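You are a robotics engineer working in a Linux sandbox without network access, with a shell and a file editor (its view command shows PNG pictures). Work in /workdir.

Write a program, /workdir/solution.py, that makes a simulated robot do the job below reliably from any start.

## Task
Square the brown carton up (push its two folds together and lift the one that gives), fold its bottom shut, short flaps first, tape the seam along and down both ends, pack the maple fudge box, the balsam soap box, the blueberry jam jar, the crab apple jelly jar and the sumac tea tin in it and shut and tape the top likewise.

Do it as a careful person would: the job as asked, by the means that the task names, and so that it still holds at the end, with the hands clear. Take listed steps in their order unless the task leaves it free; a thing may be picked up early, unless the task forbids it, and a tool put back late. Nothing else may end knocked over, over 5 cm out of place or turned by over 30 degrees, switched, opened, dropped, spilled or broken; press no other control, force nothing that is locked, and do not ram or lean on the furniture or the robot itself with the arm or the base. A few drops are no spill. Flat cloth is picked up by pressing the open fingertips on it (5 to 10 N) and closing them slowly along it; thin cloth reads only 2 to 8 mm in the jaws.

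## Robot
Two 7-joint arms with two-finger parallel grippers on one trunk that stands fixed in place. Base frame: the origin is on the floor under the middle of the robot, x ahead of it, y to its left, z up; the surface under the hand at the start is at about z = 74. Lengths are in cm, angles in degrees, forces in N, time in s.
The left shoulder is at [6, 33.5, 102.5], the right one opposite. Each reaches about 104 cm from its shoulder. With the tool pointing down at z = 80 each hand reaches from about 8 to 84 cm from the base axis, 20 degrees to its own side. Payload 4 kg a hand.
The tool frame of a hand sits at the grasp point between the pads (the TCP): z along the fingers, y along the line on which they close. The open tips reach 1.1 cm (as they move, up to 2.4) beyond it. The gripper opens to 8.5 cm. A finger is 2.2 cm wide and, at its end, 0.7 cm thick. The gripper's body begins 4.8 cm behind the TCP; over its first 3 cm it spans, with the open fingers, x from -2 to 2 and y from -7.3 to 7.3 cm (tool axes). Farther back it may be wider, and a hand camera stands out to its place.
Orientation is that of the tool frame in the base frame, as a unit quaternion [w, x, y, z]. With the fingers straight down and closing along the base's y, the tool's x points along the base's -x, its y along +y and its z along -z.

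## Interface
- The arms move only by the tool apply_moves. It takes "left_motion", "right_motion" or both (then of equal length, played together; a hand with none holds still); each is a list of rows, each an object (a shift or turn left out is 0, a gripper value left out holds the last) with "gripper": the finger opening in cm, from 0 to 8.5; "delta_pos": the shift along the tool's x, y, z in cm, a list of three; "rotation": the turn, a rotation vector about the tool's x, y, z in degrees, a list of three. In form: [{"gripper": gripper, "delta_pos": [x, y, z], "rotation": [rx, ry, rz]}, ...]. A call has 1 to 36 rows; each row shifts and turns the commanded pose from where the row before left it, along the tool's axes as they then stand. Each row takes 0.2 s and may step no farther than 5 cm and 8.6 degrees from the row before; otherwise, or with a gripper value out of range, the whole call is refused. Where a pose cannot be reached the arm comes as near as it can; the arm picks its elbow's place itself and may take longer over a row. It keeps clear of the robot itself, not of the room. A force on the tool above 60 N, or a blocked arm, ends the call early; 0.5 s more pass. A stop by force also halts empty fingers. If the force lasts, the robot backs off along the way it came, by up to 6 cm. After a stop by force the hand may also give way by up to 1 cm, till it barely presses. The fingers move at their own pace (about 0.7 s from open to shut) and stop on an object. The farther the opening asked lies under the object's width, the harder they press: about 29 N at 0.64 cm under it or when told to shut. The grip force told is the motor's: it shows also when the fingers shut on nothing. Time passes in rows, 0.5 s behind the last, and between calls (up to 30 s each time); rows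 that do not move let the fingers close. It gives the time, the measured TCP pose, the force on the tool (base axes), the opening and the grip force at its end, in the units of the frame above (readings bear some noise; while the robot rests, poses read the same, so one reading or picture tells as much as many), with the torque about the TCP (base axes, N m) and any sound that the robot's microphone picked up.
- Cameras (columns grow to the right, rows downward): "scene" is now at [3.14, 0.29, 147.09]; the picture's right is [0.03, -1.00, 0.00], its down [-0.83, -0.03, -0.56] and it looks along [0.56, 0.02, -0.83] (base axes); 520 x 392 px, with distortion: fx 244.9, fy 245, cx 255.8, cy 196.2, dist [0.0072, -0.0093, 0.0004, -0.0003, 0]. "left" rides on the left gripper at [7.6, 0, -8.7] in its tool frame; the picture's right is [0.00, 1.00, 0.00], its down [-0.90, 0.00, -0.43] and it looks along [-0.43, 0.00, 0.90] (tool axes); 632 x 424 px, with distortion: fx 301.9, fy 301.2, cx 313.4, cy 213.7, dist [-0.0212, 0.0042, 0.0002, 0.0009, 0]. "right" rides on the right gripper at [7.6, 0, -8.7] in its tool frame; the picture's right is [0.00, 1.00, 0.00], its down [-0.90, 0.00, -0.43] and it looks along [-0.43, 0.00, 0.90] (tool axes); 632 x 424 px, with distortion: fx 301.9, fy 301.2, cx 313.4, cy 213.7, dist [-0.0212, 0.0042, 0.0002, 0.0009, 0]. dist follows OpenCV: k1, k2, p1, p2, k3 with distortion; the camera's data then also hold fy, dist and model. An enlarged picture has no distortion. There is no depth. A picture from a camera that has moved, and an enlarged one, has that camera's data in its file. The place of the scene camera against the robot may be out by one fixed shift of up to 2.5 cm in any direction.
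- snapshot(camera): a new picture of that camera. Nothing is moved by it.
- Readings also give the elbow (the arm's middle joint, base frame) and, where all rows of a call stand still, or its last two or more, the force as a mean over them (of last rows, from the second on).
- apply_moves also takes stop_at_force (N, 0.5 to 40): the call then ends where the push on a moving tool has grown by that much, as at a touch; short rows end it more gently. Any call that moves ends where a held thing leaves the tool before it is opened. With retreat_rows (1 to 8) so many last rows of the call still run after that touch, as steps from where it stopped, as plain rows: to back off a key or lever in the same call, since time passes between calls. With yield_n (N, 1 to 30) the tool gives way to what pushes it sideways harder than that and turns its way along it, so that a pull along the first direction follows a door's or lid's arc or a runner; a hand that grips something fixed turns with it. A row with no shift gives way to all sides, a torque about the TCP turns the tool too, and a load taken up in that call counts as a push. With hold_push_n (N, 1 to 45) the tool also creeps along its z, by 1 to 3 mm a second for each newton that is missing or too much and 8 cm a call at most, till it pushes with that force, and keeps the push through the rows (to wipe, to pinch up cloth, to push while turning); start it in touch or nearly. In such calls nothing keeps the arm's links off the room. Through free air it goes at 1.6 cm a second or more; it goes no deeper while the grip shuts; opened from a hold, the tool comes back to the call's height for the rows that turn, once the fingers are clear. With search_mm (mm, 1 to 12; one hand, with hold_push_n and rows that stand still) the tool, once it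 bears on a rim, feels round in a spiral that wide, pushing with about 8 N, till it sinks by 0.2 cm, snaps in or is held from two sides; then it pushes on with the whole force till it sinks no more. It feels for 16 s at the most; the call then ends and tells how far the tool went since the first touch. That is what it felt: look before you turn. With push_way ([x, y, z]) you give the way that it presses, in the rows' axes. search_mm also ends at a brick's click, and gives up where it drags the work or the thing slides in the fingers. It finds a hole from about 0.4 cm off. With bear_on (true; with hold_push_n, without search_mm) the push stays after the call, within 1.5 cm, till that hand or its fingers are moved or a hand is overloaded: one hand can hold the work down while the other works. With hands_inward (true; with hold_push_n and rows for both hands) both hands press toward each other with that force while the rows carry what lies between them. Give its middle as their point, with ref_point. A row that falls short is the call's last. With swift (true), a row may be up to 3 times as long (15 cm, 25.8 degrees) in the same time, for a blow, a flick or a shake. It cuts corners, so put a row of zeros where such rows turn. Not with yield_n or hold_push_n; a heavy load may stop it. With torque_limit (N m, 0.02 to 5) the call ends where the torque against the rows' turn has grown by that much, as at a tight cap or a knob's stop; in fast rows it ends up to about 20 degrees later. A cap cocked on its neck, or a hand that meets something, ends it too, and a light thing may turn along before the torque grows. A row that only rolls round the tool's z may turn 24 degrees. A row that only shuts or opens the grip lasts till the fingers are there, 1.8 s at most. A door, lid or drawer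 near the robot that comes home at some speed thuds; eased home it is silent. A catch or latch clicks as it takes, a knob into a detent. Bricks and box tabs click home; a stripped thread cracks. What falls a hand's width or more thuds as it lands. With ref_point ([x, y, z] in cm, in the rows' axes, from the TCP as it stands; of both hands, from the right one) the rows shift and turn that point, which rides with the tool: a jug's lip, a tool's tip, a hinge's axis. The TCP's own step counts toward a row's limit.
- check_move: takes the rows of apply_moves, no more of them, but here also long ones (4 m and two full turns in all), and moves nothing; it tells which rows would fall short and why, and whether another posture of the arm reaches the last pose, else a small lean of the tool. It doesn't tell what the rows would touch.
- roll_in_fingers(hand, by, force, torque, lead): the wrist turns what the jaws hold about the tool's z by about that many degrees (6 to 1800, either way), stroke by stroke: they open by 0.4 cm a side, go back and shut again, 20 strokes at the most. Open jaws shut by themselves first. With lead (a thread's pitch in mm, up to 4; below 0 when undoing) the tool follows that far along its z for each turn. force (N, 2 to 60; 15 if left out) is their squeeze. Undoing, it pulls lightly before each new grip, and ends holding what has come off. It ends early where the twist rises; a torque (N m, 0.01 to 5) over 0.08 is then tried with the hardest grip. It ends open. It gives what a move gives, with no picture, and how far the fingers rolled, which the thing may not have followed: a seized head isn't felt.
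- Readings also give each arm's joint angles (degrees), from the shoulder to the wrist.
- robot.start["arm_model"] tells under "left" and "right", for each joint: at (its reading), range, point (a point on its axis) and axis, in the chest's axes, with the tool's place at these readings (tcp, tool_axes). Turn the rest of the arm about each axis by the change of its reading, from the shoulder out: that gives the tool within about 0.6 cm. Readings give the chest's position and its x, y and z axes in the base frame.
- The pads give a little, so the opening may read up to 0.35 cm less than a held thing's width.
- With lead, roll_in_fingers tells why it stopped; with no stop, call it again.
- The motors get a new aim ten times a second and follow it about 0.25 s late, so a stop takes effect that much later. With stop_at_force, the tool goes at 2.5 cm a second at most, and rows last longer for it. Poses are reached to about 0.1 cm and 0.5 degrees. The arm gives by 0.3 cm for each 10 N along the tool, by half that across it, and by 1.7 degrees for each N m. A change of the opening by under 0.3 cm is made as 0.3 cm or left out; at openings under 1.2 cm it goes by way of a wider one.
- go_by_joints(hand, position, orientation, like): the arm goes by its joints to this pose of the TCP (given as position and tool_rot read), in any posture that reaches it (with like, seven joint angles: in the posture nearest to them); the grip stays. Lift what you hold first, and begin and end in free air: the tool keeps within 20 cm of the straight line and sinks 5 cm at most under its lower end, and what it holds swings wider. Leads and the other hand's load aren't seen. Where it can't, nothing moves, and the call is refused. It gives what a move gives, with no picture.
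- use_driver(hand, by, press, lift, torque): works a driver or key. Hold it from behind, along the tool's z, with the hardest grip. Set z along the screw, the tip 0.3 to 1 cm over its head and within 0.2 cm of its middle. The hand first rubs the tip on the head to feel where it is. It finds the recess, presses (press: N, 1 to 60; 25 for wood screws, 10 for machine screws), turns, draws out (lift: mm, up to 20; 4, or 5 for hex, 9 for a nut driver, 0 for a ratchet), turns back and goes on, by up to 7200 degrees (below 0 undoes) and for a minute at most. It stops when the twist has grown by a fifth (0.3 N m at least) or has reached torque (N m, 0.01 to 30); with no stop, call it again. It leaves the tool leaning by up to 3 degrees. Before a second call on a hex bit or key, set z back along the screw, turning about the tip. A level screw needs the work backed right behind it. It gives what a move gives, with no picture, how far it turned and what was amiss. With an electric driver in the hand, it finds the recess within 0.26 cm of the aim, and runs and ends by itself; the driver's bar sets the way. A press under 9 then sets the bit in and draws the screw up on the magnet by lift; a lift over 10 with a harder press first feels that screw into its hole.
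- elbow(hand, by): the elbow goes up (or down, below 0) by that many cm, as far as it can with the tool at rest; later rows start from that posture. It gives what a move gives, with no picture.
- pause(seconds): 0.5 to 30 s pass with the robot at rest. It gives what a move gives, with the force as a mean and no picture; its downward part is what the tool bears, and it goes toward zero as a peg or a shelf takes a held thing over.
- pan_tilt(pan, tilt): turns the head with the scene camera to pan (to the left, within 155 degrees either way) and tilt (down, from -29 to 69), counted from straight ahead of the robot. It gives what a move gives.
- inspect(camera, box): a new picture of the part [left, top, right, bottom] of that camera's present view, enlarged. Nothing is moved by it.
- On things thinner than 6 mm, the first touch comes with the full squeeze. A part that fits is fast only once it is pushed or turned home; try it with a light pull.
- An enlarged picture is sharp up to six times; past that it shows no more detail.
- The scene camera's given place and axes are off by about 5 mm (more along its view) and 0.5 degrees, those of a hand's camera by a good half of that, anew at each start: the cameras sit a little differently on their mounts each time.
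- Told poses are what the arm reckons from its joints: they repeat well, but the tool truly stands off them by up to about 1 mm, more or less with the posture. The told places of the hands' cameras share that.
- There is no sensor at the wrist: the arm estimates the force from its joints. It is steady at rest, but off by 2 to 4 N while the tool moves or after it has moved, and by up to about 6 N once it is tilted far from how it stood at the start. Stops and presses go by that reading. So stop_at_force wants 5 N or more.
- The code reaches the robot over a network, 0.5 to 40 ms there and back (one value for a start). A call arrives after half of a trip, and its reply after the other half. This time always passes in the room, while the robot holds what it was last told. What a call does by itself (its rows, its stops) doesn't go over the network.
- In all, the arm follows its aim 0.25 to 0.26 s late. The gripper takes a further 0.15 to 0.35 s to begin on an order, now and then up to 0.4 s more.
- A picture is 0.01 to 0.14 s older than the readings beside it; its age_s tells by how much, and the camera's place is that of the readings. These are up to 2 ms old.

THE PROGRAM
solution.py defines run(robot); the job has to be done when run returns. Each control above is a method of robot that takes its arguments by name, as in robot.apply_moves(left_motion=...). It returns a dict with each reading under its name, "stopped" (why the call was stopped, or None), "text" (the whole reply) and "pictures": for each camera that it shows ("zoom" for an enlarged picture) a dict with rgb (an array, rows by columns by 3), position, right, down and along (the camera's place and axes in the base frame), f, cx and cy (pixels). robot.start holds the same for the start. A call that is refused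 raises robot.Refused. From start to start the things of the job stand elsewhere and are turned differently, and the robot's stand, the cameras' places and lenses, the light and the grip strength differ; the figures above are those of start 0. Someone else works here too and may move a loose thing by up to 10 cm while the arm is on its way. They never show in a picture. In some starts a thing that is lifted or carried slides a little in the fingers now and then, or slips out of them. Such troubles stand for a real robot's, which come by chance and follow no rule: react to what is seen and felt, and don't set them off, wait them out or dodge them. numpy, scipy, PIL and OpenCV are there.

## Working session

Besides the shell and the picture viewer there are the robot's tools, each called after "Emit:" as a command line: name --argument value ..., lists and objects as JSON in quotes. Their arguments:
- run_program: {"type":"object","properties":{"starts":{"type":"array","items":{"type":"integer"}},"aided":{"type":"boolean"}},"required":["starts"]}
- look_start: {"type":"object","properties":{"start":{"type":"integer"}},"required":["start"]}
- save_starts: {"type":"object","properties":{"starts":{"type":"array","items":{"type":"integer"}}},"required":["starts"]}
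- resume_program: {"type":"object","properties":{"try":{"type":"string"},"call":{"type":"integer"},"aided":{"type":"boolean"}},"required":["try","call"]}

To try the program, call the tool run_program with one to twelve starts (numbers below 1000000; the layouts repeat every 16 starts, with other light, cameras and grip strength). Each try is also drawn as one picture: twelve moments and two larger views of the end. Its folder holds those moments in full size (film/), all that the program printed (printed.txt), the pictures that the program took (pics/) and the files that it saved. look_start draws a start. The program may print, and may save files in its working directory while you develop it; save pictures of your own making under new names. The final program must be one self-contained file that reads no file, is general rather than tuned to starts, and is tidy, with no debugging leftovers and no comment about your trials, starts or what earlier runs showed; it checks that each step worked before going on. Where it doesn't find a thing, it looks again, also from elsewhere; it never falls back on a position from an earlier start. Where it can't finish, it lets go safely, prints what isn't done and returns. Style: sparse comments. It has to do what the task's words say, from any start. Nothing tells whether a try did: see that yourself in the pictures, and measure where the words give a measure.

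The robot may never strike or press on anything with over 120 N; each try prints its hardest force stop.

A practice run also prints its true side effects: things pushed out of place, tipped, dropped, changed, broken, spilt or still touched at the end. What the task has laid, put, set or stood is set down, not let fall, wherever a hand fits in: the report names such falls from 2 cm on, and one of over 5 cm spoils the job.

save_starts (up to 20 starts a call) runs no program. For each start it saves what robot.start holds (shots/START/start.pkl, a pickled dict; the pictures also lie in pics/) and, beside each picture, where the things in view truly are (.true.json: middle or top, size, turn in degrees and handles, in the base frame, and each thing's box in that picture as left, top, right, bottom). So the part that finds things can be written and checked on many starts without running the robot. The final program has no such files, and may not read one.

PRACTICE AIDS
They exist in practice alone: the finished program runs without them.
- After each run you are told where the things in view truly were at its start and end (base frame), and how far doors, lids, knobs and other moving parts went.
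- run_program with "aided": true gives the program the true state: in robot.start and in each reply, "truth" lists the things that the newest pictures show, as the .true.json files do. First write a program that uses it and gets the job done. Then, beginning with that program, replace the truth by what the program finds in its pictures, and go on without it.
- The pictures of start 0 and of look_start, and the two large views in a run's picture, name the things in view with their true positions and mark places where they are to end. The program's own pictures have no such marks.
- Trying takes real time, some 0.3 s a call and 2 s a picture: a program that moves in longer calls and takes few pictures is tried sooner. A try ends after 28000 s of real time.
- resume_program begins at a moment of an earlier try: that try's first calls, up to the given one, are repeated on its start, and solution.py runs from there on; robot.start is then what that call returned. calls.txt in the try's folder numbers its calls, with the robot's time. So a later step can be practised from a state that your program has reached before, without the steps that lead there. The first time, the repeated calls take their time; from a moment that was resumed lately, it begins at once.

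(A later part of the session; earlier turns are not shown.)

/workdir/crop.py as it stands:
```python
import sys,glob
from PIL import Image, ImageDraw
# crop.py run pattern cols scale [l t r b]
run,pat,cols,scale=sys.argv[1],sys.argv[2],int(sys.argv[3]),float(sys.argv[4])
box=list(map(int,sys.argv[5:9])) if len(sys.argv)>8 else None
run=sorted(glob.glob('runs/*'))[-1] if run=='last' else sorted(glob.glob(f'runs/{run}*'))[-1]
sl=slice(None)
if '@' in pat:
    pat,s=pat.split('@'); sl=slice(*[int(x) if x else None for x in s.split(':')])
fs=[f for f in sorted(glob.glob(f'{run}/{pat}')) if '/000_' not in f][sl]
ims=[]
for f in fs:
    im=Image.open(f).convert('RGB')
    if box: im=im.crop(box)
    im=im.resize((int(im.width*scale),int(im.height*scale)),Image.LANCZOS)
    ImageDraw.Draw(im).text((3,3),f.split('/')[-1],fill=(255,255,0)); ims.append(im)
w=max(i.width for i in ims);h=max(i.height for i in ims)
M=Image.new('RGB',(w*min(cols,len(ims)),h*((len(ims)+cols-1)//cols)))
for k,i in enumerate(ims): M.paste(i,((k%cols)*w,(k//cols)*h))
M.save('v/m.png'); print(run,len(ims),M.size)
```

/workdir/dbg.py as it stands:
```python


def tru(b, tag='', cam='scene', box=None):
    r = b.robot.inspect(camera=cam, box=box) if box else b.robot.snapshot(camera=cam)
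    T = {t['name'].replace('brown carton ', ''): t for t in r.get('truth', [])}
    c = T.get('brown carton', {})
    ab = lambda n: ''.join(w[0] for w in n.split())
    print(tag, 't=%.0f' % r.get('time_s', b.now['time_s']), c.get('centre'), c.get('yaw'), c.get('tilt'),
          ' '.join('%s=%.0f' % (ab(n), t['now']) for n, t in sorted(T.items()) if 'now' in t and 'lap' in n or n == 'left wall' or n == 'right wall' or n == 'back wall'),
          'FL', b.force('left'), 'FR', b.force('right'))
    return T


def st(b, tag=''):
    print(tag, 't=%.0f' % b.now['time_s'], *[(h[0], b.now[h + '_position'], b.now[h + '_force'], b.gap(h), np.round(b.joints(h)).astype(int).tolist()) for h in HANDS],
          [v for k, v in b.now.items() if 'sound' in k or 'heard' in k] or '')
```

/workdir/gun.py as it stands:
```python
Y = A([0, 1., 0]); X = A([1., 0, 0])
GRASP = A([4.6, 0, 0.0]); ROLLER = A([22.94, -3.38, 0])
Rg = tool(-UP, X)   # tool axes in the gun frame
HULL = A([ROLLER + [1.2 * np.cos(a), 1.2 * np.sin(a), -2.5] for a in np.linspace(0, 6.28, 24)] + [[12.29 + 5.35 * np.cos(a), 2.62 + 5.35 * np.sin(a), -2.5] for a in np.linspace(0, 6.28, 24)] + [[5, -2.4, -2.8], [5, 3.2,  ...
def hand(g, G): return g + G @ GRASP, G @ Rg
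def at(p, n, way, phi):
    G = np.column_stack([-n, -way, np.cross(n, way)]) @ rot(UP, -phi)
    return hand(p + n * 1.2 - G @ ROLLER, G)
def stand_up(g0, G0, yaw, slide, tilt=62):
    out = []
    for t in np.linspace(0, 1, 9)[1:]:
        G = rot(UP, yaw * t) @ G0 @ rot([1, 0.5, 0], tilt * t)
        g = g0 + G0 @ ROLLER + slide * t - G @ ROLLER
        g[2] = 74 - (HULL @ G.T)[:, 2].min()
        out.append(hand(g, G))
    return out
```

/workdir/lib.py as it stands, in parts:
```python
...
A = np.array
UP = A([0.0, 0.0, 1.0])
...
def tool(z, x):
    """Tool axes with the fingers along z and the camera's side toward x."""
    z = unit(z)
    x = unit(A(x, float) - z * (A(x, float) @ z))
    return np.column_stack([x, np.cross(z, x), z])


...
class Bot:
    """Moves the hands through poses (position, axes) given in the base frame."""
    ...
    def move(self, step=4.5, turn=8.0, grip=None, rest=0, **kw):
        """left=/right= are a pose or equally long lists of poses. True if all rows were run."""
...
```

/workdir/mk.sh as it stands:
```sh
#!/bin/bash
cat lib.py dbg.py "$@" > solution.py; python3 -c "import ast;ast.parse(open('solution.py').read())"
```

View /workdir/v/m.png

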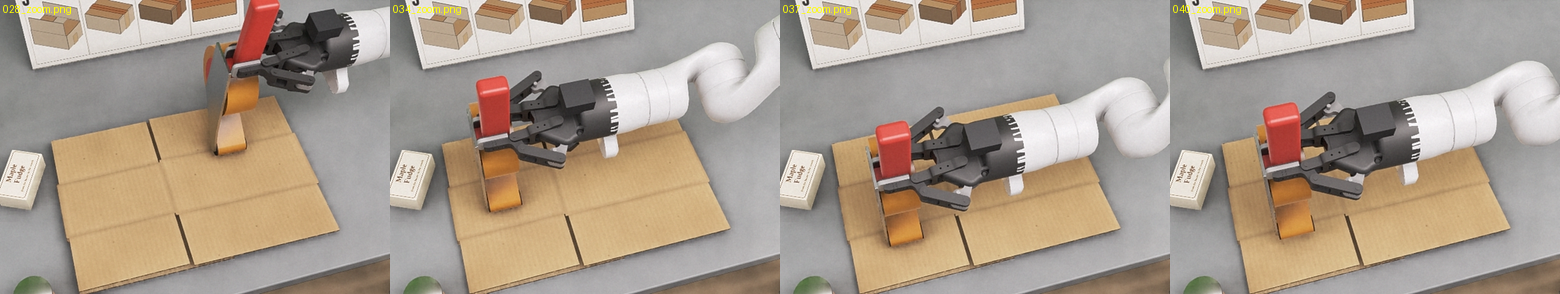

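```bash
cd /workdir
cat > e.py <<'EOF'


def run(robot):
    b = Bot(robot)
    R = tool([1, 0, -0.9], -UP)
    b.move(right=(A([53, -40, 108.]), b.aim['right'][1]))
    b.move(right=(A([56, -33, 92.]), R))
    robot.inspect(camera='right', box=[100, 100, 330, 250])
    robot.inspect(camera='right', box=[310, 100, 540, 250])
    robot.inspect(camera='right', box=[130, 220, 400, 380])
EOF
./mk.sh gun.py e.py
```

```text
(no output)
```

Emit:
run_program --starts '[1]' --aided true

```text
start 1: the program ran to its end; ended at 5 s after 5 calls; force stops 0; side effects: none; picture: runs/017_start1/film.png
truly, at the start (base frame, cm): brown carton middle [37.0, -24.5, 74.2], turned -90.0 degrees; maple fudge box middle [46.1, -1.5, 75.7], turned -1.0 degrees; brown carton inside top [32.5, -24.5, 82.8], turned -90.0 degrees; balsam soap box middle [27.5, 14.9, 75.4], turned 148.0 degrees; blueberry jam jar middle [20.6, -5.4, 77.0], turned -84.0 degrees; crab apple jelly jar middle [31.6, -7.5, 77.0], turned 72.0 degrees; sumac tea tin middle [53.8, -10.6, 77.1], turned -91.0 degrees; brown carton back top flap middle [46.4, -41.5, 75.2], turned to 0.0 degrees (shut 90.0, open 0.0); brown carton back wall middle [37.0, -41.5, 75.2], turned to 178.0 degrees (shut 90.0, open 0.0); red tape gun middle [38.8, -67.8, 76.9], turned 5.0 degrees; carton leaflet middle [77.9, -33.0, 87.3], turned -90.0 degrees; brown carton front top flap middle [46.4, -24.5, 74.2], turned to 0.0 degrees (shut 90.0, open 0.0); brown carton back bottom flap middle [27.6, -41.5, 75.2], turned to 0.0 degrees (shut 90.0, open 0.0); brown carton left top flap middle [46.0, -21.0, 74.9], turned to 0.0 degrees (shut 90.0, open 0.0); brown carton left wall middle [37.0, -21.0, 74.9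], turned to 2.0 degrees (shut 90.0, open 0.0); brown carton front bottom flap middle [27.6, -24.5, 74.2], turned to 0.0 degrees (shut 90.0, open 0.0)
truly, at the end (base frame, cm): brown carton middle [37.0, -24.5, 74.2], turned -90.0 degrees; maple fudge box middle [46.1, -1.5, 75.7], turned -1.0 degrees; brown carton inside top [32.5, -24.5, 82.8], turned -90.0 degrees; balsam soap box middle [27.5, 14.9, 75.4], turned 148.0 degrees; blueberry jam jar middle [20.6, -5.4, 77.0], turned -84.0 degrees; crab apple jelly jar middle [31.6, -7.5, 77.0], turned 72.0 degrees; sumac tea tin middle [53.8, -10.6, 77.1], turned -91.0 degrees; brown carton back top flap middle [46.4, -41.5, 75.2], turned to 0.0 degrees (shut 90.0, open 0.0); brown carton front top flap middle [46.4, -24.5, 74.2], turned to 0.0 degrees (shut 90.0, open 0.0); carton leaflet middle [77.9, -33.0, 87.3], turned -90.0 degrees; brown carton left top flap middle [46.0, -21.0, 74.9], turned to 0.0 degrees (shut 90.0, open 0.0); brown carton back wall middle [37.0, -41.5, 75.2], turned to 178.0 degrees (shut 90.0, open 0.0); brown carton left wall middle [37.0, -21.0, 74.9], turned to 2.0 degrees (shut 90.0, open 0.0); brown carton back bottom flap middle [27.6, -41.5, 75.2], turned to 0.0 degrees (shut 90.0, open 0.0); brown carton front bottom flap middle [27.6, -24.5, 74.2], turned to 0.0 degrees (shut 90.0, open 0.0); brown carton left bottom flap middle [28.0, -21.0, 74.9], turned to 0.0 degrees (shut 90.0, open 0.0)
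truly, parts that move: brown carton back top flap turns from 90 (shut) to 0 (open) degrees: 0 at the start, 0 to 0 on the way, 0 at the end; brown carton back wall turns from 90 (shut) to 0 (open) degrees: 178 at the start, 178 to 178 on the way, 178 at the end; brown carton front top flap turns from 90 (shut) to 0 (open) degrees: 0 at the start, 0 to 0 on the way, 0 at the end; brown carton back bottom flap turns from 90 (shut) to 0 (open) degrees: 0 at the start, 0 to 0 on the way, 0 at the end; brown carton left top flap turns from 90 (shut) to 0 (open) degrees: 0 at the start, 0 to 0 on the way, 0 at the end; brown carton left wall turns from 90 (shut) to 0 (open) degrees: 2 at the start, 2 to 2 on the way, 2 at the end; brown carton front bottom flap turns from 90 (shut) to 0 (open) degrees: 0 at the start, 0 to 0 on the way, 0 at the end; brown carton left bottom flap turns from 90 (shut) to 0 (open) degrees: 0 at the start, 0 to 0 on the way, 0 at the end
```

```bash
cd /workdir; python3 crop.py last 'pics/*zoom.png' 3 0.85; python3 -c "
from PIL import Image
Image.open('v/m.png').rotate(180).save('v/m.png')"
```

```text
runs/017_start1 3 (1611, 357)
```

View /workdir/v/m.png

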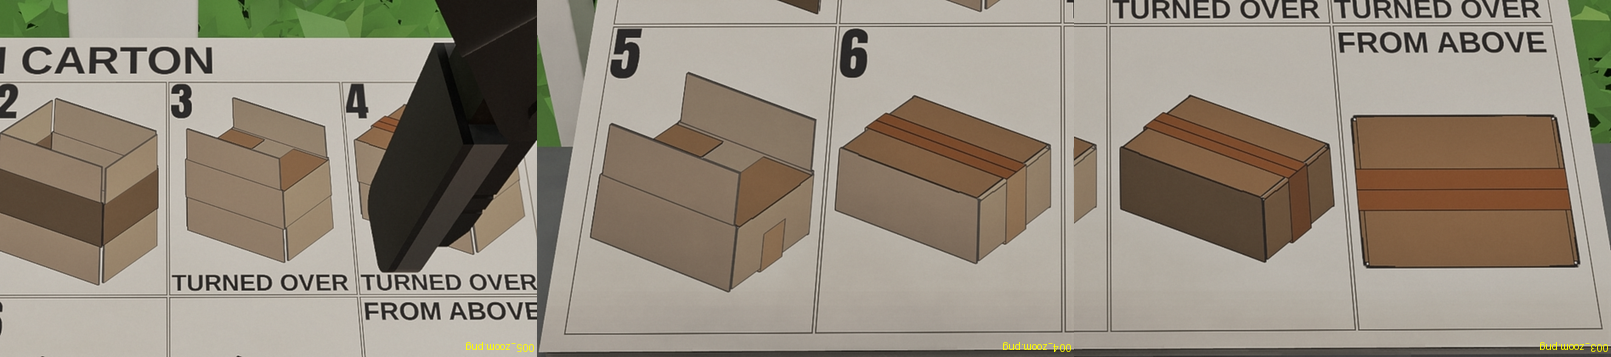

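```bash
cd /workdir && cat lib.py && cat dbg.py && cat gun.py && cat mk.sh && cat crop.py && ls runs
```

```text
import numpy as np
import cv2
from scipy.spatial.transform import Rotation as Rot

A = np.array
UP = A([0.0, 0.0, 1.0])
HANDS = ('left', 'right')


def unit(v):
    v = A(v, float)
    return v / np.linalg.norm(v)


def rot(axis, deg):
    return Rot.from_rotvec(unit(axis) * np.radians(deg)).as_matrix()


def rotvec(R):
    return Rot.from_matrix(R).as_rotvec()


def from_quat(q):
    return Rot.from_quat([q[1], q[2], q[3], q[0]]).as_matrix()


def to_quat(R):
    x, y, z, w = Rot.from_matrix(R).as_quat()
    return [float(w), float(x), float(y), float(z)]


def tool(z, x):
    """Tool axes with the fingers along z and the camera's side toward x."""
    z = unit(z)
    x = unit(A(x, float) - z * (A(x, float) @ z))
    return np.column_stack([x, np.cross(z, x), z])


def between(a, b, t):
    turn = Rot.from_rotvec(rotvec(a[1].T @ b[1]) * t).as_matrix()
    return a[0] + (b[0] - a[0]) * t, a[1] @ turn


def tip_reach(gap):
    return 2.38 - 1.25 * (gap / 8.5) ** 2.4


class Arm:
    """Kinematics of one arm, in the base frame."""

    def __init__(self, start, hand):
        model = start['arm_model'][hand]
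        chest, axes = A(start['chest position']), A(start['chest axes']).T
        self.side = 1 if hand == 'left' else -1
        self.at = np.radians(model['at'])
        self.low, self.high = np.radians(model['range']).T
        self.point = A(model['point']) @ axes.T + chest
        self.axis = A([unit(a) for a in model['axis']]) @ axes.T
        self.tcp = axes @ model['tcp'] + chest
        self.axes = axes @ A(model['tool_axes']).T
        self.cross = [np.cross(np.eye(3), a) for a in self.axis]

    def forward(self, q):
        R, t = np.eye(3), np.zeros(3)
        points, axes = np.empty((7, 3)), np.empty((7, 3))
        for i, angle in enumerate(q - self.at):
            points[i], axes[i] = R @ self.point[i] + t, R @ self.axis[i]
            K = self.cross[i]
            R = R @ (np.eye(3) + np.sin(angle) * K + (1 - np.cos(angle)) * K @ K)
            t = points[i] - R @ self.point[i]
        return R @ self.tcp + t, R @ self.axes, points, axes

    def solve(self, pose, q, rounds=40):
        q = A(q, float)
        for _ in range(rounds):
            p, R, points, axes = self.forward(q)
            miss = np.r_[(pose[0] - p) / 30, cv2.Rodrigues(pose[1] @ R.T)[0].ravel()]
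            size = np.linalg.norm(miss)
            if size < 2e-3:
                return q
            J = np.vstack([np.cross(axes, p - points).T / 30, axes.T])
            step = J.T @ np.linalg.solve(J @ J.T + 2e-3 * np.eye(6), miss * min(1, 0.5 / size))
            q = np.clip(q + step, self.low, self.high)
        return None

    def cost(self, q):
        _, _, points, _ = self.forward(q)
        room = np.degrees(np.minimum(q - self.low, self.high - q))
        elbow, wrist = points[3], points[5]
        cost = np.sum(np.maximum(0, 1 - room / 30) ** 2) * 4
        cost += (max(0, 118 - elbow[2]) / 15) ** 2 + (max(0, 30 - self.side * elbow[1]) / 20) ** 2
        cost += (max(0, 15 - abs(np.degrees(q[5]))) / 15) ** 2
        return cost + 0.1 * (q[2] ** 2 + q[4] ** 2) + (q[1] < 0) * 0.5

    def posture(self, poses, near=None):
        """The joint angles at the first pose from which all the poses are best reached."""
        seeds = [] if near is None else [np.radians(near)]
        for q1 in (-60, -20, 20):
            for q3 in (-50, 0, 50):
                for q5, q6 in ((0, 70), (80, 60), (-80, 60), (0, -50)):
                    seeds.append(np.radians([q1, 40, q3, 80, q5, q6, 0]))
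        best = (np.inf, None)
        for seed in seeds:
            q = seed.copy()
            q[6] = self.spin(q, poses[0][1])
            q = first = self.solve(poses[0], q)
            worst = 0
            for pose in poses:
                q = None if q is None else self.solve(pose, q)
                worst = np.inf if q is None else max(worst, self.cost(q))
                if worst >= best[0]:
                    break
            else:
                best = (worst, np.degrees(first))
        return best

    def spin(self, q, R):
        _, now, _, axes = self.forward(q)
        angle = q[6] + np.arctan2(np.cross(now[:, 0], R[:, 0]) @ axes[6], now[:, 0] @ R[:, 0])
        return np.clip((angle + np.pi) % (2 * np.pi) - np.pi, self.low[6], self.high[6])


class Bot:
    """Moves the hands through poses (position, axes) given in the base frame."""

    def __init__(self, robot):
        self.robot = robot
        self.now = robot.start
        self.aim = {h: self.pose(h) for h in HANDS}

    def pose(self, hand):
        return A(self.now[hand + '_position']), from_quat(self.now[hand + '_tool_rot'])

    def force(self, hand):
        return A(self.now[hand + '_force'])

    def gap(self, hand):
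        return self.now[hand + '_finger_gap']

    def joints(self, hand):
        return self.now[hand + '_joint angles']

    def move(self, step=4.5, turn=8.0, grip=None, rest=0, **kw):
        """left=/right= are a pose or equally long lists of poses. True if all rows were run."""
        paths = {h: kw.pop(h) for h in HANDS if h in kw}
        paths = {h: [p] if isinstance(p, tuple) else list(p) for h, p in paths.items()}
        grip = grip or {}
        dense = {h: [self.aim[h]] for h in {*paths, *grip}}
        for i in range(max(map(len, paths.values()), default=0)):
            legs = {h: (dense[h][-1], paths[h][i] if h in paths else dense[h][-1]) for h in dense}
            n = max(max(np.linalg.norm(b[0] - a[0]) / step, np.degrees(np.linalg.norm(rotvec(a[1].T @ b[1]))) / turn)
                    for a, b in legs.values())
            n = max(1, int(np.ceil(n - 1e-6)))
            for h, (a, b) in legs.items():
                dense[h] += [between(a, b, (k + 1) / n) for k in range(n)]
        rows = {}
        for h, poses in dense.items():
            poses += [poses[-1]] * rest
            rows[h] = [{'delta_pos': (a[1].T @ (b[0] - a[0])).tolist(),
                        'rotation': np.degrees(rotvec(a[1].T @ b[1])).tolist()} for a, b in zip(poses, poses[1:])]
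            if h in grip:
                rows[h][0]['gripper'] = float(grip[h])
        count = len(next(iter(rows.values())))
        for i in range(0, count, 36):
            self.now = self.robot.apply_moves(**{h + '_motion': r[i:i + 36] for h, r in rows.items()}, **kw)
            short = any('out of reach' in key for key in self.now)
            if self.now['stopped'] or short:
                print('!!', self.now['stopped'], [(k, v) for k, v in self.now.items() if 'out of reach' in k])  # DBG
                self.aim.update({h: self.pose(h) for h in rows})
                return False
            self.aim.update({h: dense[h][min(i + 36, count)] for h in rows})
        return True

    def grip(self, **gaps):
        return self.move(grip=gaps, rest=1)

    def swing(self, hand, pose, like=None):
        self.now = self.robot.go_by_joints(hand=hand, position=pose[0].tolist(), orientation=to_quat(pose[1]),
                                           **({} if like is None else {'like': list(map(float, like))}))
        self.aim[hand] = self.pose(hand)


def tru(b, tag='', cam='scene', box=None):
    r = b.robot.inspect(camera=cam, box=box) if box else b.robot.snapshot(camera=cam)
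    T = {t['name'].replace('brown carton ', ''): t for t in r.get('truth', [])}
    c = T.get('brown carton', {})
    ab = lambda n: ''.join(w[0] for w in n.split())
    print(tag, 't=%.0f' % r.get('time_s', b.now['time_s']), c.get('centre'), c.get('yaw'), c.get('tilt'),
          ' '.join('%s=%.0f' % (ab(n), t['now']) for n, t in sorted(T.items()) if 'now' in t and 'lap' in n or n == 'left wall' or n == 'right wall' or n == 'back wall'),
          'FL', b.force('left'), 'FR', b.force('right'))
    return T


def st(b, tag=''):
    print(tag, 't=%.0f' % b.now['time_s'], *[(h[0], b.now[h + '_position'], b.now[h + '_force'], b.gap(h), np.round(b.joints(h)).astype(int).tolist()) for h in HANDS],
          [v for k, v in b.now.items() if 'sound' in k or 'heard' in k] or '')
Y = A([0, 1., 0]); X = A([1., 0, 0])
GRASP = A([4.6, 0, 0.0]); ROLLER = A([22.94, -3.38, 0])
Rg = tool(-UP, X)   # tool axes in the gun frame
HULL = A([ROLLER + [1.2 * np.cos(a), 1.2 * np.sin(a), -2.5] for a in np.linspace(0, 6.28, 24)] + [[12.29 + 5.35 * np.cos(a), 2.62 + 5.35 * np.sin(a), -2.5] for a in np.linspace(0, 6.28, 24)] + [[5, -2.4, -2.8], [5, 3.2, -2.8], [21.5, -3.6, -2.8], [22.5, -2, -2.8]])
def hand(g, G): return g + G @ GRASP, G @ Rg
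def at(p, n, way, phi):
    G = np.column_stack([-n, -way, np.cross(n, way)]) @ rot(UP, -phi)
    return hand(p + n * 1.2 - G @ ROLLER, G)
def stand_up(g0, G0, yaw, slide, tilt=62):
    out = []
    for t in np.linspace(0, 1, 9)[1:]:
        G = rot(UP, yaw * t) @ G0 @ rot([1, 0.5, 0], tilt * t)
        g = g0 + G0 @ ROLLER + slide * t - G @ ROLLER
        g[2] = 74 - (HULL @ G.T)[:, 2].min()
        out.append(hand(g, G))
    return out
#!/bin/bash
cat lib.py dbg.py "$@" > solution.py; python3 -c "import ast;ast.parse(open('solution.py').read())"
import sys,glob
from PIL import Image, ImageDraw
# crop.py run pattern cols scale [l t r b]
run,pat,cols,scale=sys.argv[1],sys.argv[2],int(sys.argv[3]),float(sys.argv[4])
box=list(map(int,sys.argv[5:9])) if len(sys.argv)>8 else None
run=sorted(glob.glob('runs/*'))[-1] if run=='last' else sorted(glob.glob(f'runs/{run}*'))[-1]
sl=slice(None)
if '@' in pat:
    pat,s=pat.split('@'); sl=slice(*[int(x) if x else None for x in s.split(':')])
fs=[f for f in sorted(glob.glob(f'{run}/{pat}')) if '/000_' not in f][sl]
ims=[]
for f in fs:
    im=Image.open(f).convert('RGB')
    if box: im=im.crop(box)
    im=im.resize((int(im.width*scale),int(im.height*scale)),Image.LANCZOS)
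    ImageDraw.Draw(im).text((3,3),f.split('/')[-1],fill=(255,255,0)); ims.append(im)
w=max(i.width for i in ims);h=max(i.height for i in ims)
M=Image.new('RGB',(w*min(cols,len(ims)),h*((len(ims)+cols-1)//cols)))
for k,i in enumerate(ims): M.paste(i,((k%cols)*w,(k//cols)*h))
M.save('v/m.png'); print(run,len(ims),M.size)
002_start1
003_start1
004_start1
005_start7
006_start7
007_start7
008_start7
009_start7
010_start7
011_start7
012_start7
013_start7
014_start7
015_start7
016_start7
017_start1
```

```bash
cd /workdir && cat e.py && echo ------- && tail -n 90 runs/008_start7/solution.py && cat shots/7/pics/000_scene.true.json | head -150
```

```text
def run(robot):
    b = Bot(robot)
    R = tool([1, 0, -0.9], -UP)
    b.move(right=(A([53, -40, 108.]), b.aim['right'][1]))
    b.move(right=(A([56, -33, 92.]), R))
    robot.inspect(camera='right', box=[100, 100, 330, 250])
    robot.inspect(camera='right', box=[310, 100, 540, 250])
    robot.inspect(camera='right', box=[130, 220, 400, 380])
-------

    def move(self, step=4.5, turn=8.0, grip=None, rest=0, **kw):
        """left=/right= are a pose or equally long lists of poses. True if all rows were run."""
        paths = {h: kw.pop(h) for h in HANDS if h in kw}
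        paths = {h: [p] if isinstance(p, tuple) else list(p) for h, p in paths.items()}
        grip = grip or {}
        dense = {h: [self.aim[h]] for h in {*paths, *grip}}
        for i in range(max(map(len, paths.values()), default=0)):
            legs = {h: (dense[h][-1], paths[h][i] if h in paths else dense[h][-1]) for h in dense}
            n = max(max(np.linalg.norm(b[0] - a[0]) / step, np.degrees(np.linalg.norm(rotvec(a[1].T @ b[1]))) / turn)
                    for a, b in legs.values())
            n = max(1, int(np.ceil(n - 1e-6)))
            for h, (a, b) in legs.items():
                dense[h] += [between(a, b, (k + 1) / n) for k in range(n)]
        rows = {}
        for h, poses in dense.items():
            poses += [poses[-1]] * rest
            rows[h] = [{'delta_pos': (a[1].T @ (b[0] - a[0])).tolist(),
                        'rotation': np.degrees(rotvec(a[1].T @ b[1])).tolist()} for a, b in zip(poses, poses[1:])]
            if h in grip:
                rows[h][0]['gripper'] = float(grip[h])
        count = len(next(iter(rows.values())))
        for i in range(0, count, 36):
            self.now = self.robot.apply_moves(**{h + '_motion': r[i:i + 36] for h, r in rows.items()}, **kw)
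            short = any('out of reach' in key for key in self.now)
            if self.now['stopped'] or short:
                print('!!', self.now['stopped'], [(k, v) for k, v in self.now.items() if 'out of reach' in k])  # DBG
                self.aim.update({h: self.pose(h) for h in rows})
                return False
            self.aim.update({h: dense[h][min(i + 36, count)] for h in rows})
        return True

    def grip(self, **gaps):
        return self.move(grip=gaps, rest=1)

    def swing(self, hand, pose, like=None):
        self.now = self.robot.go_by_joints(hand=hand, position=pose[0].tolist(), orientation=to_quat(pose[1]),
                                           **({} if like is None else {'like': list(map(float, like))}))
        self.aim[hand] = self.pose(hand)


def tru(b, tag='', cam='scene', box=None):
    r = b.robot.inspect(camera=cam, box=box) if box else b.robot.snapshot(camera=cam)
    T = {t['name'].replace('brown carton ', ''): t for t in r.get('truth', [])}
    c = T.get('brown carton', {})
    ab = lambda n: ''.join(w[0] for w in n.split())
    print(tag, 't=%.0f' % r.get('time_s', b.now['time_s']), c.get('centre'), c.get('yaw'), c.get('tilt'),
          ' '.join('%s=%.0f' % (ab(n), t['now']) for n, t in sorted(T.items()) if 'now' in t and 'lap' in n or n == 'left wall' or n == 'right wall' or n == 'back wall'),
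          'FL', b.force('left'), 'FR', b.force('right'))
    return T


def st(b, tag=''):
    print(tag, 't=%.0f' % b.now['time_s'], *[(h[0], b.now[h + '_position'], b.now[h + '_force'], b.gap(h), np.round(b.joints(h)).astype(int).tolist()) for h in HANDS],
          [v for k, v in b.now.items() if 'sound' in k or 'heard' in k] or '')


def run(robot):
    b = Bot(robot)
    arms = {h: Arm(robot.start, h) for h in HANDS}
    T = {t['name']: t for t in robot.start['truth']}
    c = A(T['brown carton']['centre']); c[2] = 74
    Y = A([0, 1., 0]); X = A([1., 0, 0])
    g = 5.0
    tr = tip_reach(g)
    def edge(p, out, beta):
        R = tool(-UP * np.cos(np.radians(beta)) - out * np.sin(np.radians(beta)), out)
        return p - R[:, 2] * tr + R[:, 0] * 1.1, R
    pl = c + Y * 12.0 + UP * 0.42
    pr = c - Y * 29.0 + UP * 0.97
    for h, (p, R) in (('right', edge(pr - Y, -Y, 20)), ('left', edge(pl + Y * 0.5, Y, 9))):
        cost, q = arms[h].posture([(p + UP * 15, R), (p, R)])
        b.swing(h, (p + UP * 15, R), q)
    b.move(left=edge(pl + Y * .5 + UP * 2, Y, 9), right=edge(pr - Y + UP * 2, -Y, 20), grip={'left': g, 'right': g})
    b.move(left=edge(pl + Y * .5, Y, 9), right=edge(pr - Y, -Y, 20), step=1)
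    st(b)
    b.move(left=edge(pl - Y * .3, Y, 9), right=edge(pr + Y * .3, -Y, 20), step=0.4)
    tru(b, 'touch')
    b.move(left=edge(pl - Y * .3, Y, 9), right=edge(pr + Y * .3 + UP * 1.5, -Y, 20), step=0.4)
    tru(b, 'lift')
    for k in range(1, 8):
        ok = b.move(left=edge(pl - Y * (.3 + .3 * k), Y, 9), right=edge(pr + Y * (.3 + .3 * k) + UP * 1.5, -Y, 20), step=0.4)
        T = tru(b, k)
        if T['left wall']['now'] > 5 or not ok: break
    def arc(a):
        a = np.radians(a)
        return c + Y * -12 + 17 * (-Y * np.cos(a) + UP * np.sin(a)) + UP * 0.38 + Y * 0.2
    for a0, a1, be in ((8, 20, 9), (20, 50, 9), (50, 90, 35)):
        b.move(right=[edge(arc(a), -Y, 20) for a in np.linspace(a0, a1, 6)[1:]], left=[edge(pl + UP * (2.2 * np.sin(np.radians(x)) - 0.3), Y, x) for x in np.linspace(9, be, 6)[1:]], step=1)
        tru(b, a1)
{"time_s": 0.0, "things": [{"name": "brown carton", "centre": [42.0, -9.5, 74.2], "size": [24.0, 10.1, 0.4], "yaw": -90.0, "tilt": 0, "foot_top_z": [74.0, 74.3]}, {"name": "maple fudge box", "centre": [49.1, 7.8, 75.7], "size": [8.5, 5.0, 3.5], "yaw": -24.0, "tilt": 0, "foot_top_z": [74.0, 77.5], "box": [234, 177, 256, 202]}, {"name": "brown carton inside", "top": [37.5, -9.5, 82.8], "size": [22.8, 15.8], "yaw": -90.0}, {"name": "balsam soap box", "centre": [48.7, 28.8, 75.4], "size": [7.5, 4.8, 2.8], "yaw": -76.0, "tilt": 0, "foot_top_z": [74.0, 76.8], "box": [183, 180, 203, 195]}, {"name": "blueberry jam jar", "centre": [61.5, 16.0, 77.0], "size": [4.8, 4.8, 6.0], "yaw": -51.0, "tilt": 0, "foot_top_z": [74.0, 80.0], "box": [223, 154, 235, 170]}, {"name": "crab apple jelly jar", "centre": [28.8, 28.1, 77.0], "size": [4.8, 4.8, 6.0], "yaw": 13.0, "tilt": 0, "foot_top_z": [74.0, 80.0], "box": [172, 224, 190, 241]}, {"name": "sumac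 tea tin", "centre": [28.4, 7.9, 77.1], "size": [5.1, 5.1, 6.2], "yaw": -94.0, "tilt": 0, "foot_top_z": [74.0, 80.2], "box": [230, 227, 245, 248]}, {"name": "brown carton back top flap", "centre": [51.4, -26.5, 75.2], "handles": [[54.8, -26.5, 75.2]], "moves": "turns", "axis": [0.0, 1.0, 0.0], "pivot": [47.1, -26.5, 75.2], "now": 0.0, "shut_open": [90.0, 0.0], "box": [301, 181, 362, 203]}, {"name": "brown carton front top flap", "centre": [51.4, -9.5, 74.2], "handles": [[54.9, -9.5, 74.2]], "moves": "turns", "axis": [0.0, -1.0, 0.0], "pivot": [47.1, -9.5, 74.2], "now": 0.0, "shut_open": [90.0, 0.0], "box": [260, 179, 301, 200]}, {"name": "brown carton left top flap", "centre": [51.0, -6.0, 74.9], "handles": [[54.5, -6.0, 74.9]], "moves": "turns", "axis": [0.0, 1.0, -0.03], "pivot": [46.7, -6.0, 74.9], "now": 0.0, "shut_open": [90.0, 0.0], "box": [258, 180, 300, 200]}, {"name": "brown carton back wall", "centre": [42.0, -26.5, 75.2], "moves": "turns", "axis": [-1.0, 0.0, 0.0], "pivot": [42.0, -38.5, 75.0], "now": 178.0, "shut_open": [90.0, 0.0], "box": [301, 199, 368, 228]}, {"name": "brown carton left wall", "centre": [42.0, -6.0, 74.9], "moves": "turns", "axis": [-1.0, 0.0, 0.0], "pivot": [42.0, -14.5, 75.0], "now": 2.0, "shut_open": [90.0, 0.0], "box": [256, 197, 301, 222]}, {"name": "brown carton back bottom flap", "centre": [32.6, -26.5, 75.2], "handles": [[29.1, -30.4, 75.2]], "moves": "turns", "axis": [0.0, -1.0, 0.0], "pivot": [36.9, -26.5, 75.2], "now": 0.0, "shut_open": [90.0, 0.0], "box": [302, 222, 371, 251]}, {"name": "brown carton front bottom flap", "centre": [32.6, -9.5, 74.2], "handles": [[29.1, -5.6, 74.2]], "moves": "turns", "axis": [0.0, 1.0, 0.0], "pivot": [36.9, -9.5, 74.2], "now": 0.0, "shut_open": [90.0, 0.0], "box": [255, 223, 321, 247]}, {"name":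 "brown carton left bottom flap", "centre": [33.0, -6.0, 74.9], "handles": [[29.5, -8.7, 75.0]], "moves": "turns", "axis": [0.0, -1.0, 0.03], "pivot": [37.3, -6.0, 74.9], "now": 0.0, "shut_open": [90.0, 0.0], "box": [255, 219, 301, 244]}, {"name": "carton leaflet", "centre": [82.9, -18.0, 87.3], "size": [42.0, 19.3, 26.5], "yaw": -90.0, "tilt": 0, "foot_top_z": [74.0, 100.5], "box": [261, 73, 373, 154]}]}
```

View /workdir/shots/7/pics/000_scene.png

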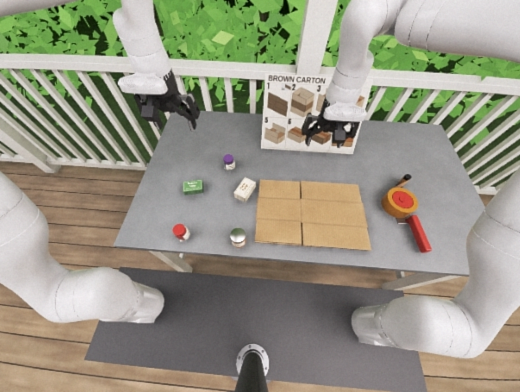

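```bash
cd /workdir && cat runs/008_start7/printed.txt; cat runs/008_start7/calls.txt; ls runs/008_start7 runs/008_start7/*/ ; sed -n '/^def run/,$p' runs/013_start7/solution.py; cat runs/013_start7/printed.txt; ls runs/017_start1/pics
```

```text
 t=29 ('l', [41.88, 4.42, 76.27], [1.1, 0.1, 0.0], 5.04, [16, 44, -25, 109, 22, 26, -143]) ('r', [41.97, -41.13, 76.55], [1.3, 1.1, 0.9], 5.04, [-36, 42, -12, 114, -18, 35, -48]) 
touch t=30 [42.0, -9.5, 74.2] -90.0 0 bbf=0 btf=0 bw=178 fbf=0 ftf=0 lbf=0 ltf=0 lw=2 FL [-0.3  5.8  1. ] FR [ 1.3 -6.5 -1.5]
lift t=32 [42.0, -9.4, 74.6] -90.0 2 bbf=0 btf=0 bw=178 fbf=0 ftf=0 lbf=0 ltf=0 lw=2 FL [0.1 6.4 1.1] FR [ 0.8 -4.8 -2.9]
1 t=32 [42.0, -9.4, 74.6] -90.0 2 bbf=0 btf=0 bw=178 fbf=0 ftf=0 lbf=0 ltf=0 lw=2 FL [ 0.2 11.1  2.9] FR [ 1.  -9.4 -2.3]
2 t=33 [42.0, -9.4, 74.2] -90.0 0 bbf=0 btf=0 bw=173 fbf=0 ftf=0 lbf=0 ltf=0 lw=7 FL [-0.2 15.6  4.2] FR [  0.1 -13.6  -1.4]
20 t=35 [42.0, -9.1, 75.1] -90.0 5 bbf=0 bw=171 fbf=0 ftf=-0 lbf=0 ltf=0 lw=9 rbf=-0 FL [0.8 7.4 2.1] FR [ 0.3 -8.1  0.7]
50 t=37 [42.0, -9.4, 74.2] -90.0 0 bbf=0 btf=0 bw=129 fbf=0 ftf=0 lbf=0 ltf=0 lw=51 rbf=-0 FL [-0.3  3.5 -0.1] FR [ 0.7 -2.7 -0.4]
90 t=41 [41.9, -9.7, 74.8] -90.0 3 bbf=0 btf=0 bw=85 fbf=0 ftf=0 lbf=0 ltf=0 lw=95 rbf=-0 FL [-0.6  1.4  3.2] FR [ 1.7 -1.8  1.7]
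1 10.8 s go_by_joints
2 26.5 s go_by_joints
3 27.9 s apply_moves
4 28.9 s apply_moves
5 30.2 s apply_moves
6 30.3 s snapshot
7 31.6 s apply_moves
8 31.6 s snapshot
9 32.4 s apply_moves
10 32.4 s snapshot
11 33.1 s apply_moves
12 33.1 s snapshot
13 34.9 s apply_moves
14 34.9 s snapshot
15 37.4 s apply_moves
16 37.4 s snapshot
17 41.1 s apply_moves
18 41.1 s snapshot
runs/008_start7:
calls.txt
film
film.png
pics
printed.txt
solution.py

runs/008_start7/film/:
00_0s.png
01_11s.png
02_27s.png
03_30s.png
04_32s.png
05_32s.png
06_32s.png
07_33s.png
08_35s.png
09_37s.png
10_41s.png
11_41s.png

runs/008_start7/pics/:
000_left.json
000_left.png
000_right.json
000_right.png
000_scene.json
000_scene.png
008_scene.json
008_scene.png
010_scene.json
010_scene.png
012_scene.json
012_scene.png
014_scene.json
014_scene.png
016_scene.json
016_scene.png
018_scene.json
018_scene.png
020_scene.json
020_scene.png
def run(robot):
    b = Bot(robot)
    arms = {h: Arm(robot.start, h) for h in HANDS}
    G0 = rot(UP, 5); g0 = A([43.8 - 8.7, -52.8 - 2.43, 76.8])
    p, R = hand(g0, G0)
    P = A([52, -27, 75.35])
    path = [(p + UP * 15, R), (p, R)] + stand_up(g0, G0, -45, A([-8, -6, 0]))
    path.append((path[-1][0] + UP * 8, path[-1][1]))
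    path += [between(path[-1], at(P + UP * 8, UP, -X, -20), t) for t in (.25, .5, .75, 1)] + [at(P, UP, -X, -20), at(P - X * 12, UP, -X, -20), at(P - X * 12, UP, -X, 30)]
    cost, q = arms['right'].posture(path)
    print(cost, q)
    b.move(left=(A([42, -3, 85.]), b.aim['left'][1]), right=(A([45, -40, 104.]), b.aim['right'][1]), grip={'left': 0, 'right': 4.0})
    b.move(left=(A([42, -3, 77.6]), b.aim['left'][1]), step=2)
    b.move(left=b.aim['left'], rest=8, hold_push_n=10, bear_on=True)
    b.swing('right', path[0], q)
    b.move(right=path[1], step=3, rest=2)
    b.grip(right=0)
    def gun(tag):
        T = {t['name']: t for t in robot.snapshot(camera='right')['truth']}
        g = T.get('red tape gun'); p, R = b.pose('right')
        print(tag, b.force('right'), b.now['right_torque'], b.gap('right'), g and [(R.T @ (A(v) - p)).round(1) for v in (g['centre'], g['handles'][0])])
    gun('gripped')
    b.move(right=path[2:10], step=2, rest=3)
    gun('stood')
    b.move(right=path[10:15], rest=3)
    gun('turned')
    robot.pan_tilt(pan=-25, tilt=55)
    b.move(right=at(P + UP * 1.5, UP, -X, -20))
    b.move(right=at(P - UP * 2, UP, -X, -20), step=0.3, stop_at_force=5)
    st(b, 'touch'); print(b.pose('right')[0] - at(P, UP, -X, -20)[0])
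    gun('touch')
    robot.inspect(camera='scene', box=[180, 110, 340, 230])
0.11509918413893257 [-57.35417537  24.98089287 -33.4323428  105.27084155  16.57404114
  54.63854915  21.70189641]
gripped [-0.6 -0.1  1.6] [-0.05, 0.0, 0.1] 2.2 [array([ 4.4, -1.8, -0.1]), array([-4.9, -0.1, -0.1])]
stood [ 3.4  2.2 -2.8] [-0.01, 0.59, 0.44] 2.2 [array([ 4.5, -1.8,  0.1]), array([-5. , -0.1, -0.3])]
turned [ 3.   2.3 -6.6] [0.48, 0.03, 0.46] 2.2 [array([ 4.4, -1.7,  0.1]), array([-4.9, -0. , -0.2])]
!! stopped in row 7 (right hand): the force on the tool changed by as much as was asked; the commanded pose now lies on the row's line, as far along as the tool got []
touch t=31 ('l', [42.05, -3.02, 77.29], [-0.9, 2.5, 9.7], 0.0, [30, 49, -24, 92, 26, 44, 114]) ('r', [48.93, -27.03, 95.11], [3.2, 0.4, -3.1], 2.2, [-52, 67, -36, 94, -44, 80, -18]) 
[ 0.02648837 -0.03        0.17000925]
touch [ 3.2  0.4 -3.1] [0.07, -0.12, 0.59] 2.2 [array([ 4.4, -1.7,  0. ]), array([-5. , -0. , -0.2])]
000_left.json
000_left.png
000_right.json
000_right.png
000_scene.json
000_scene.png
003_zoom.json
003_zoom.png
004_zoom.json
004_zoom.png
005_zoom.json
005_zoom.png
```

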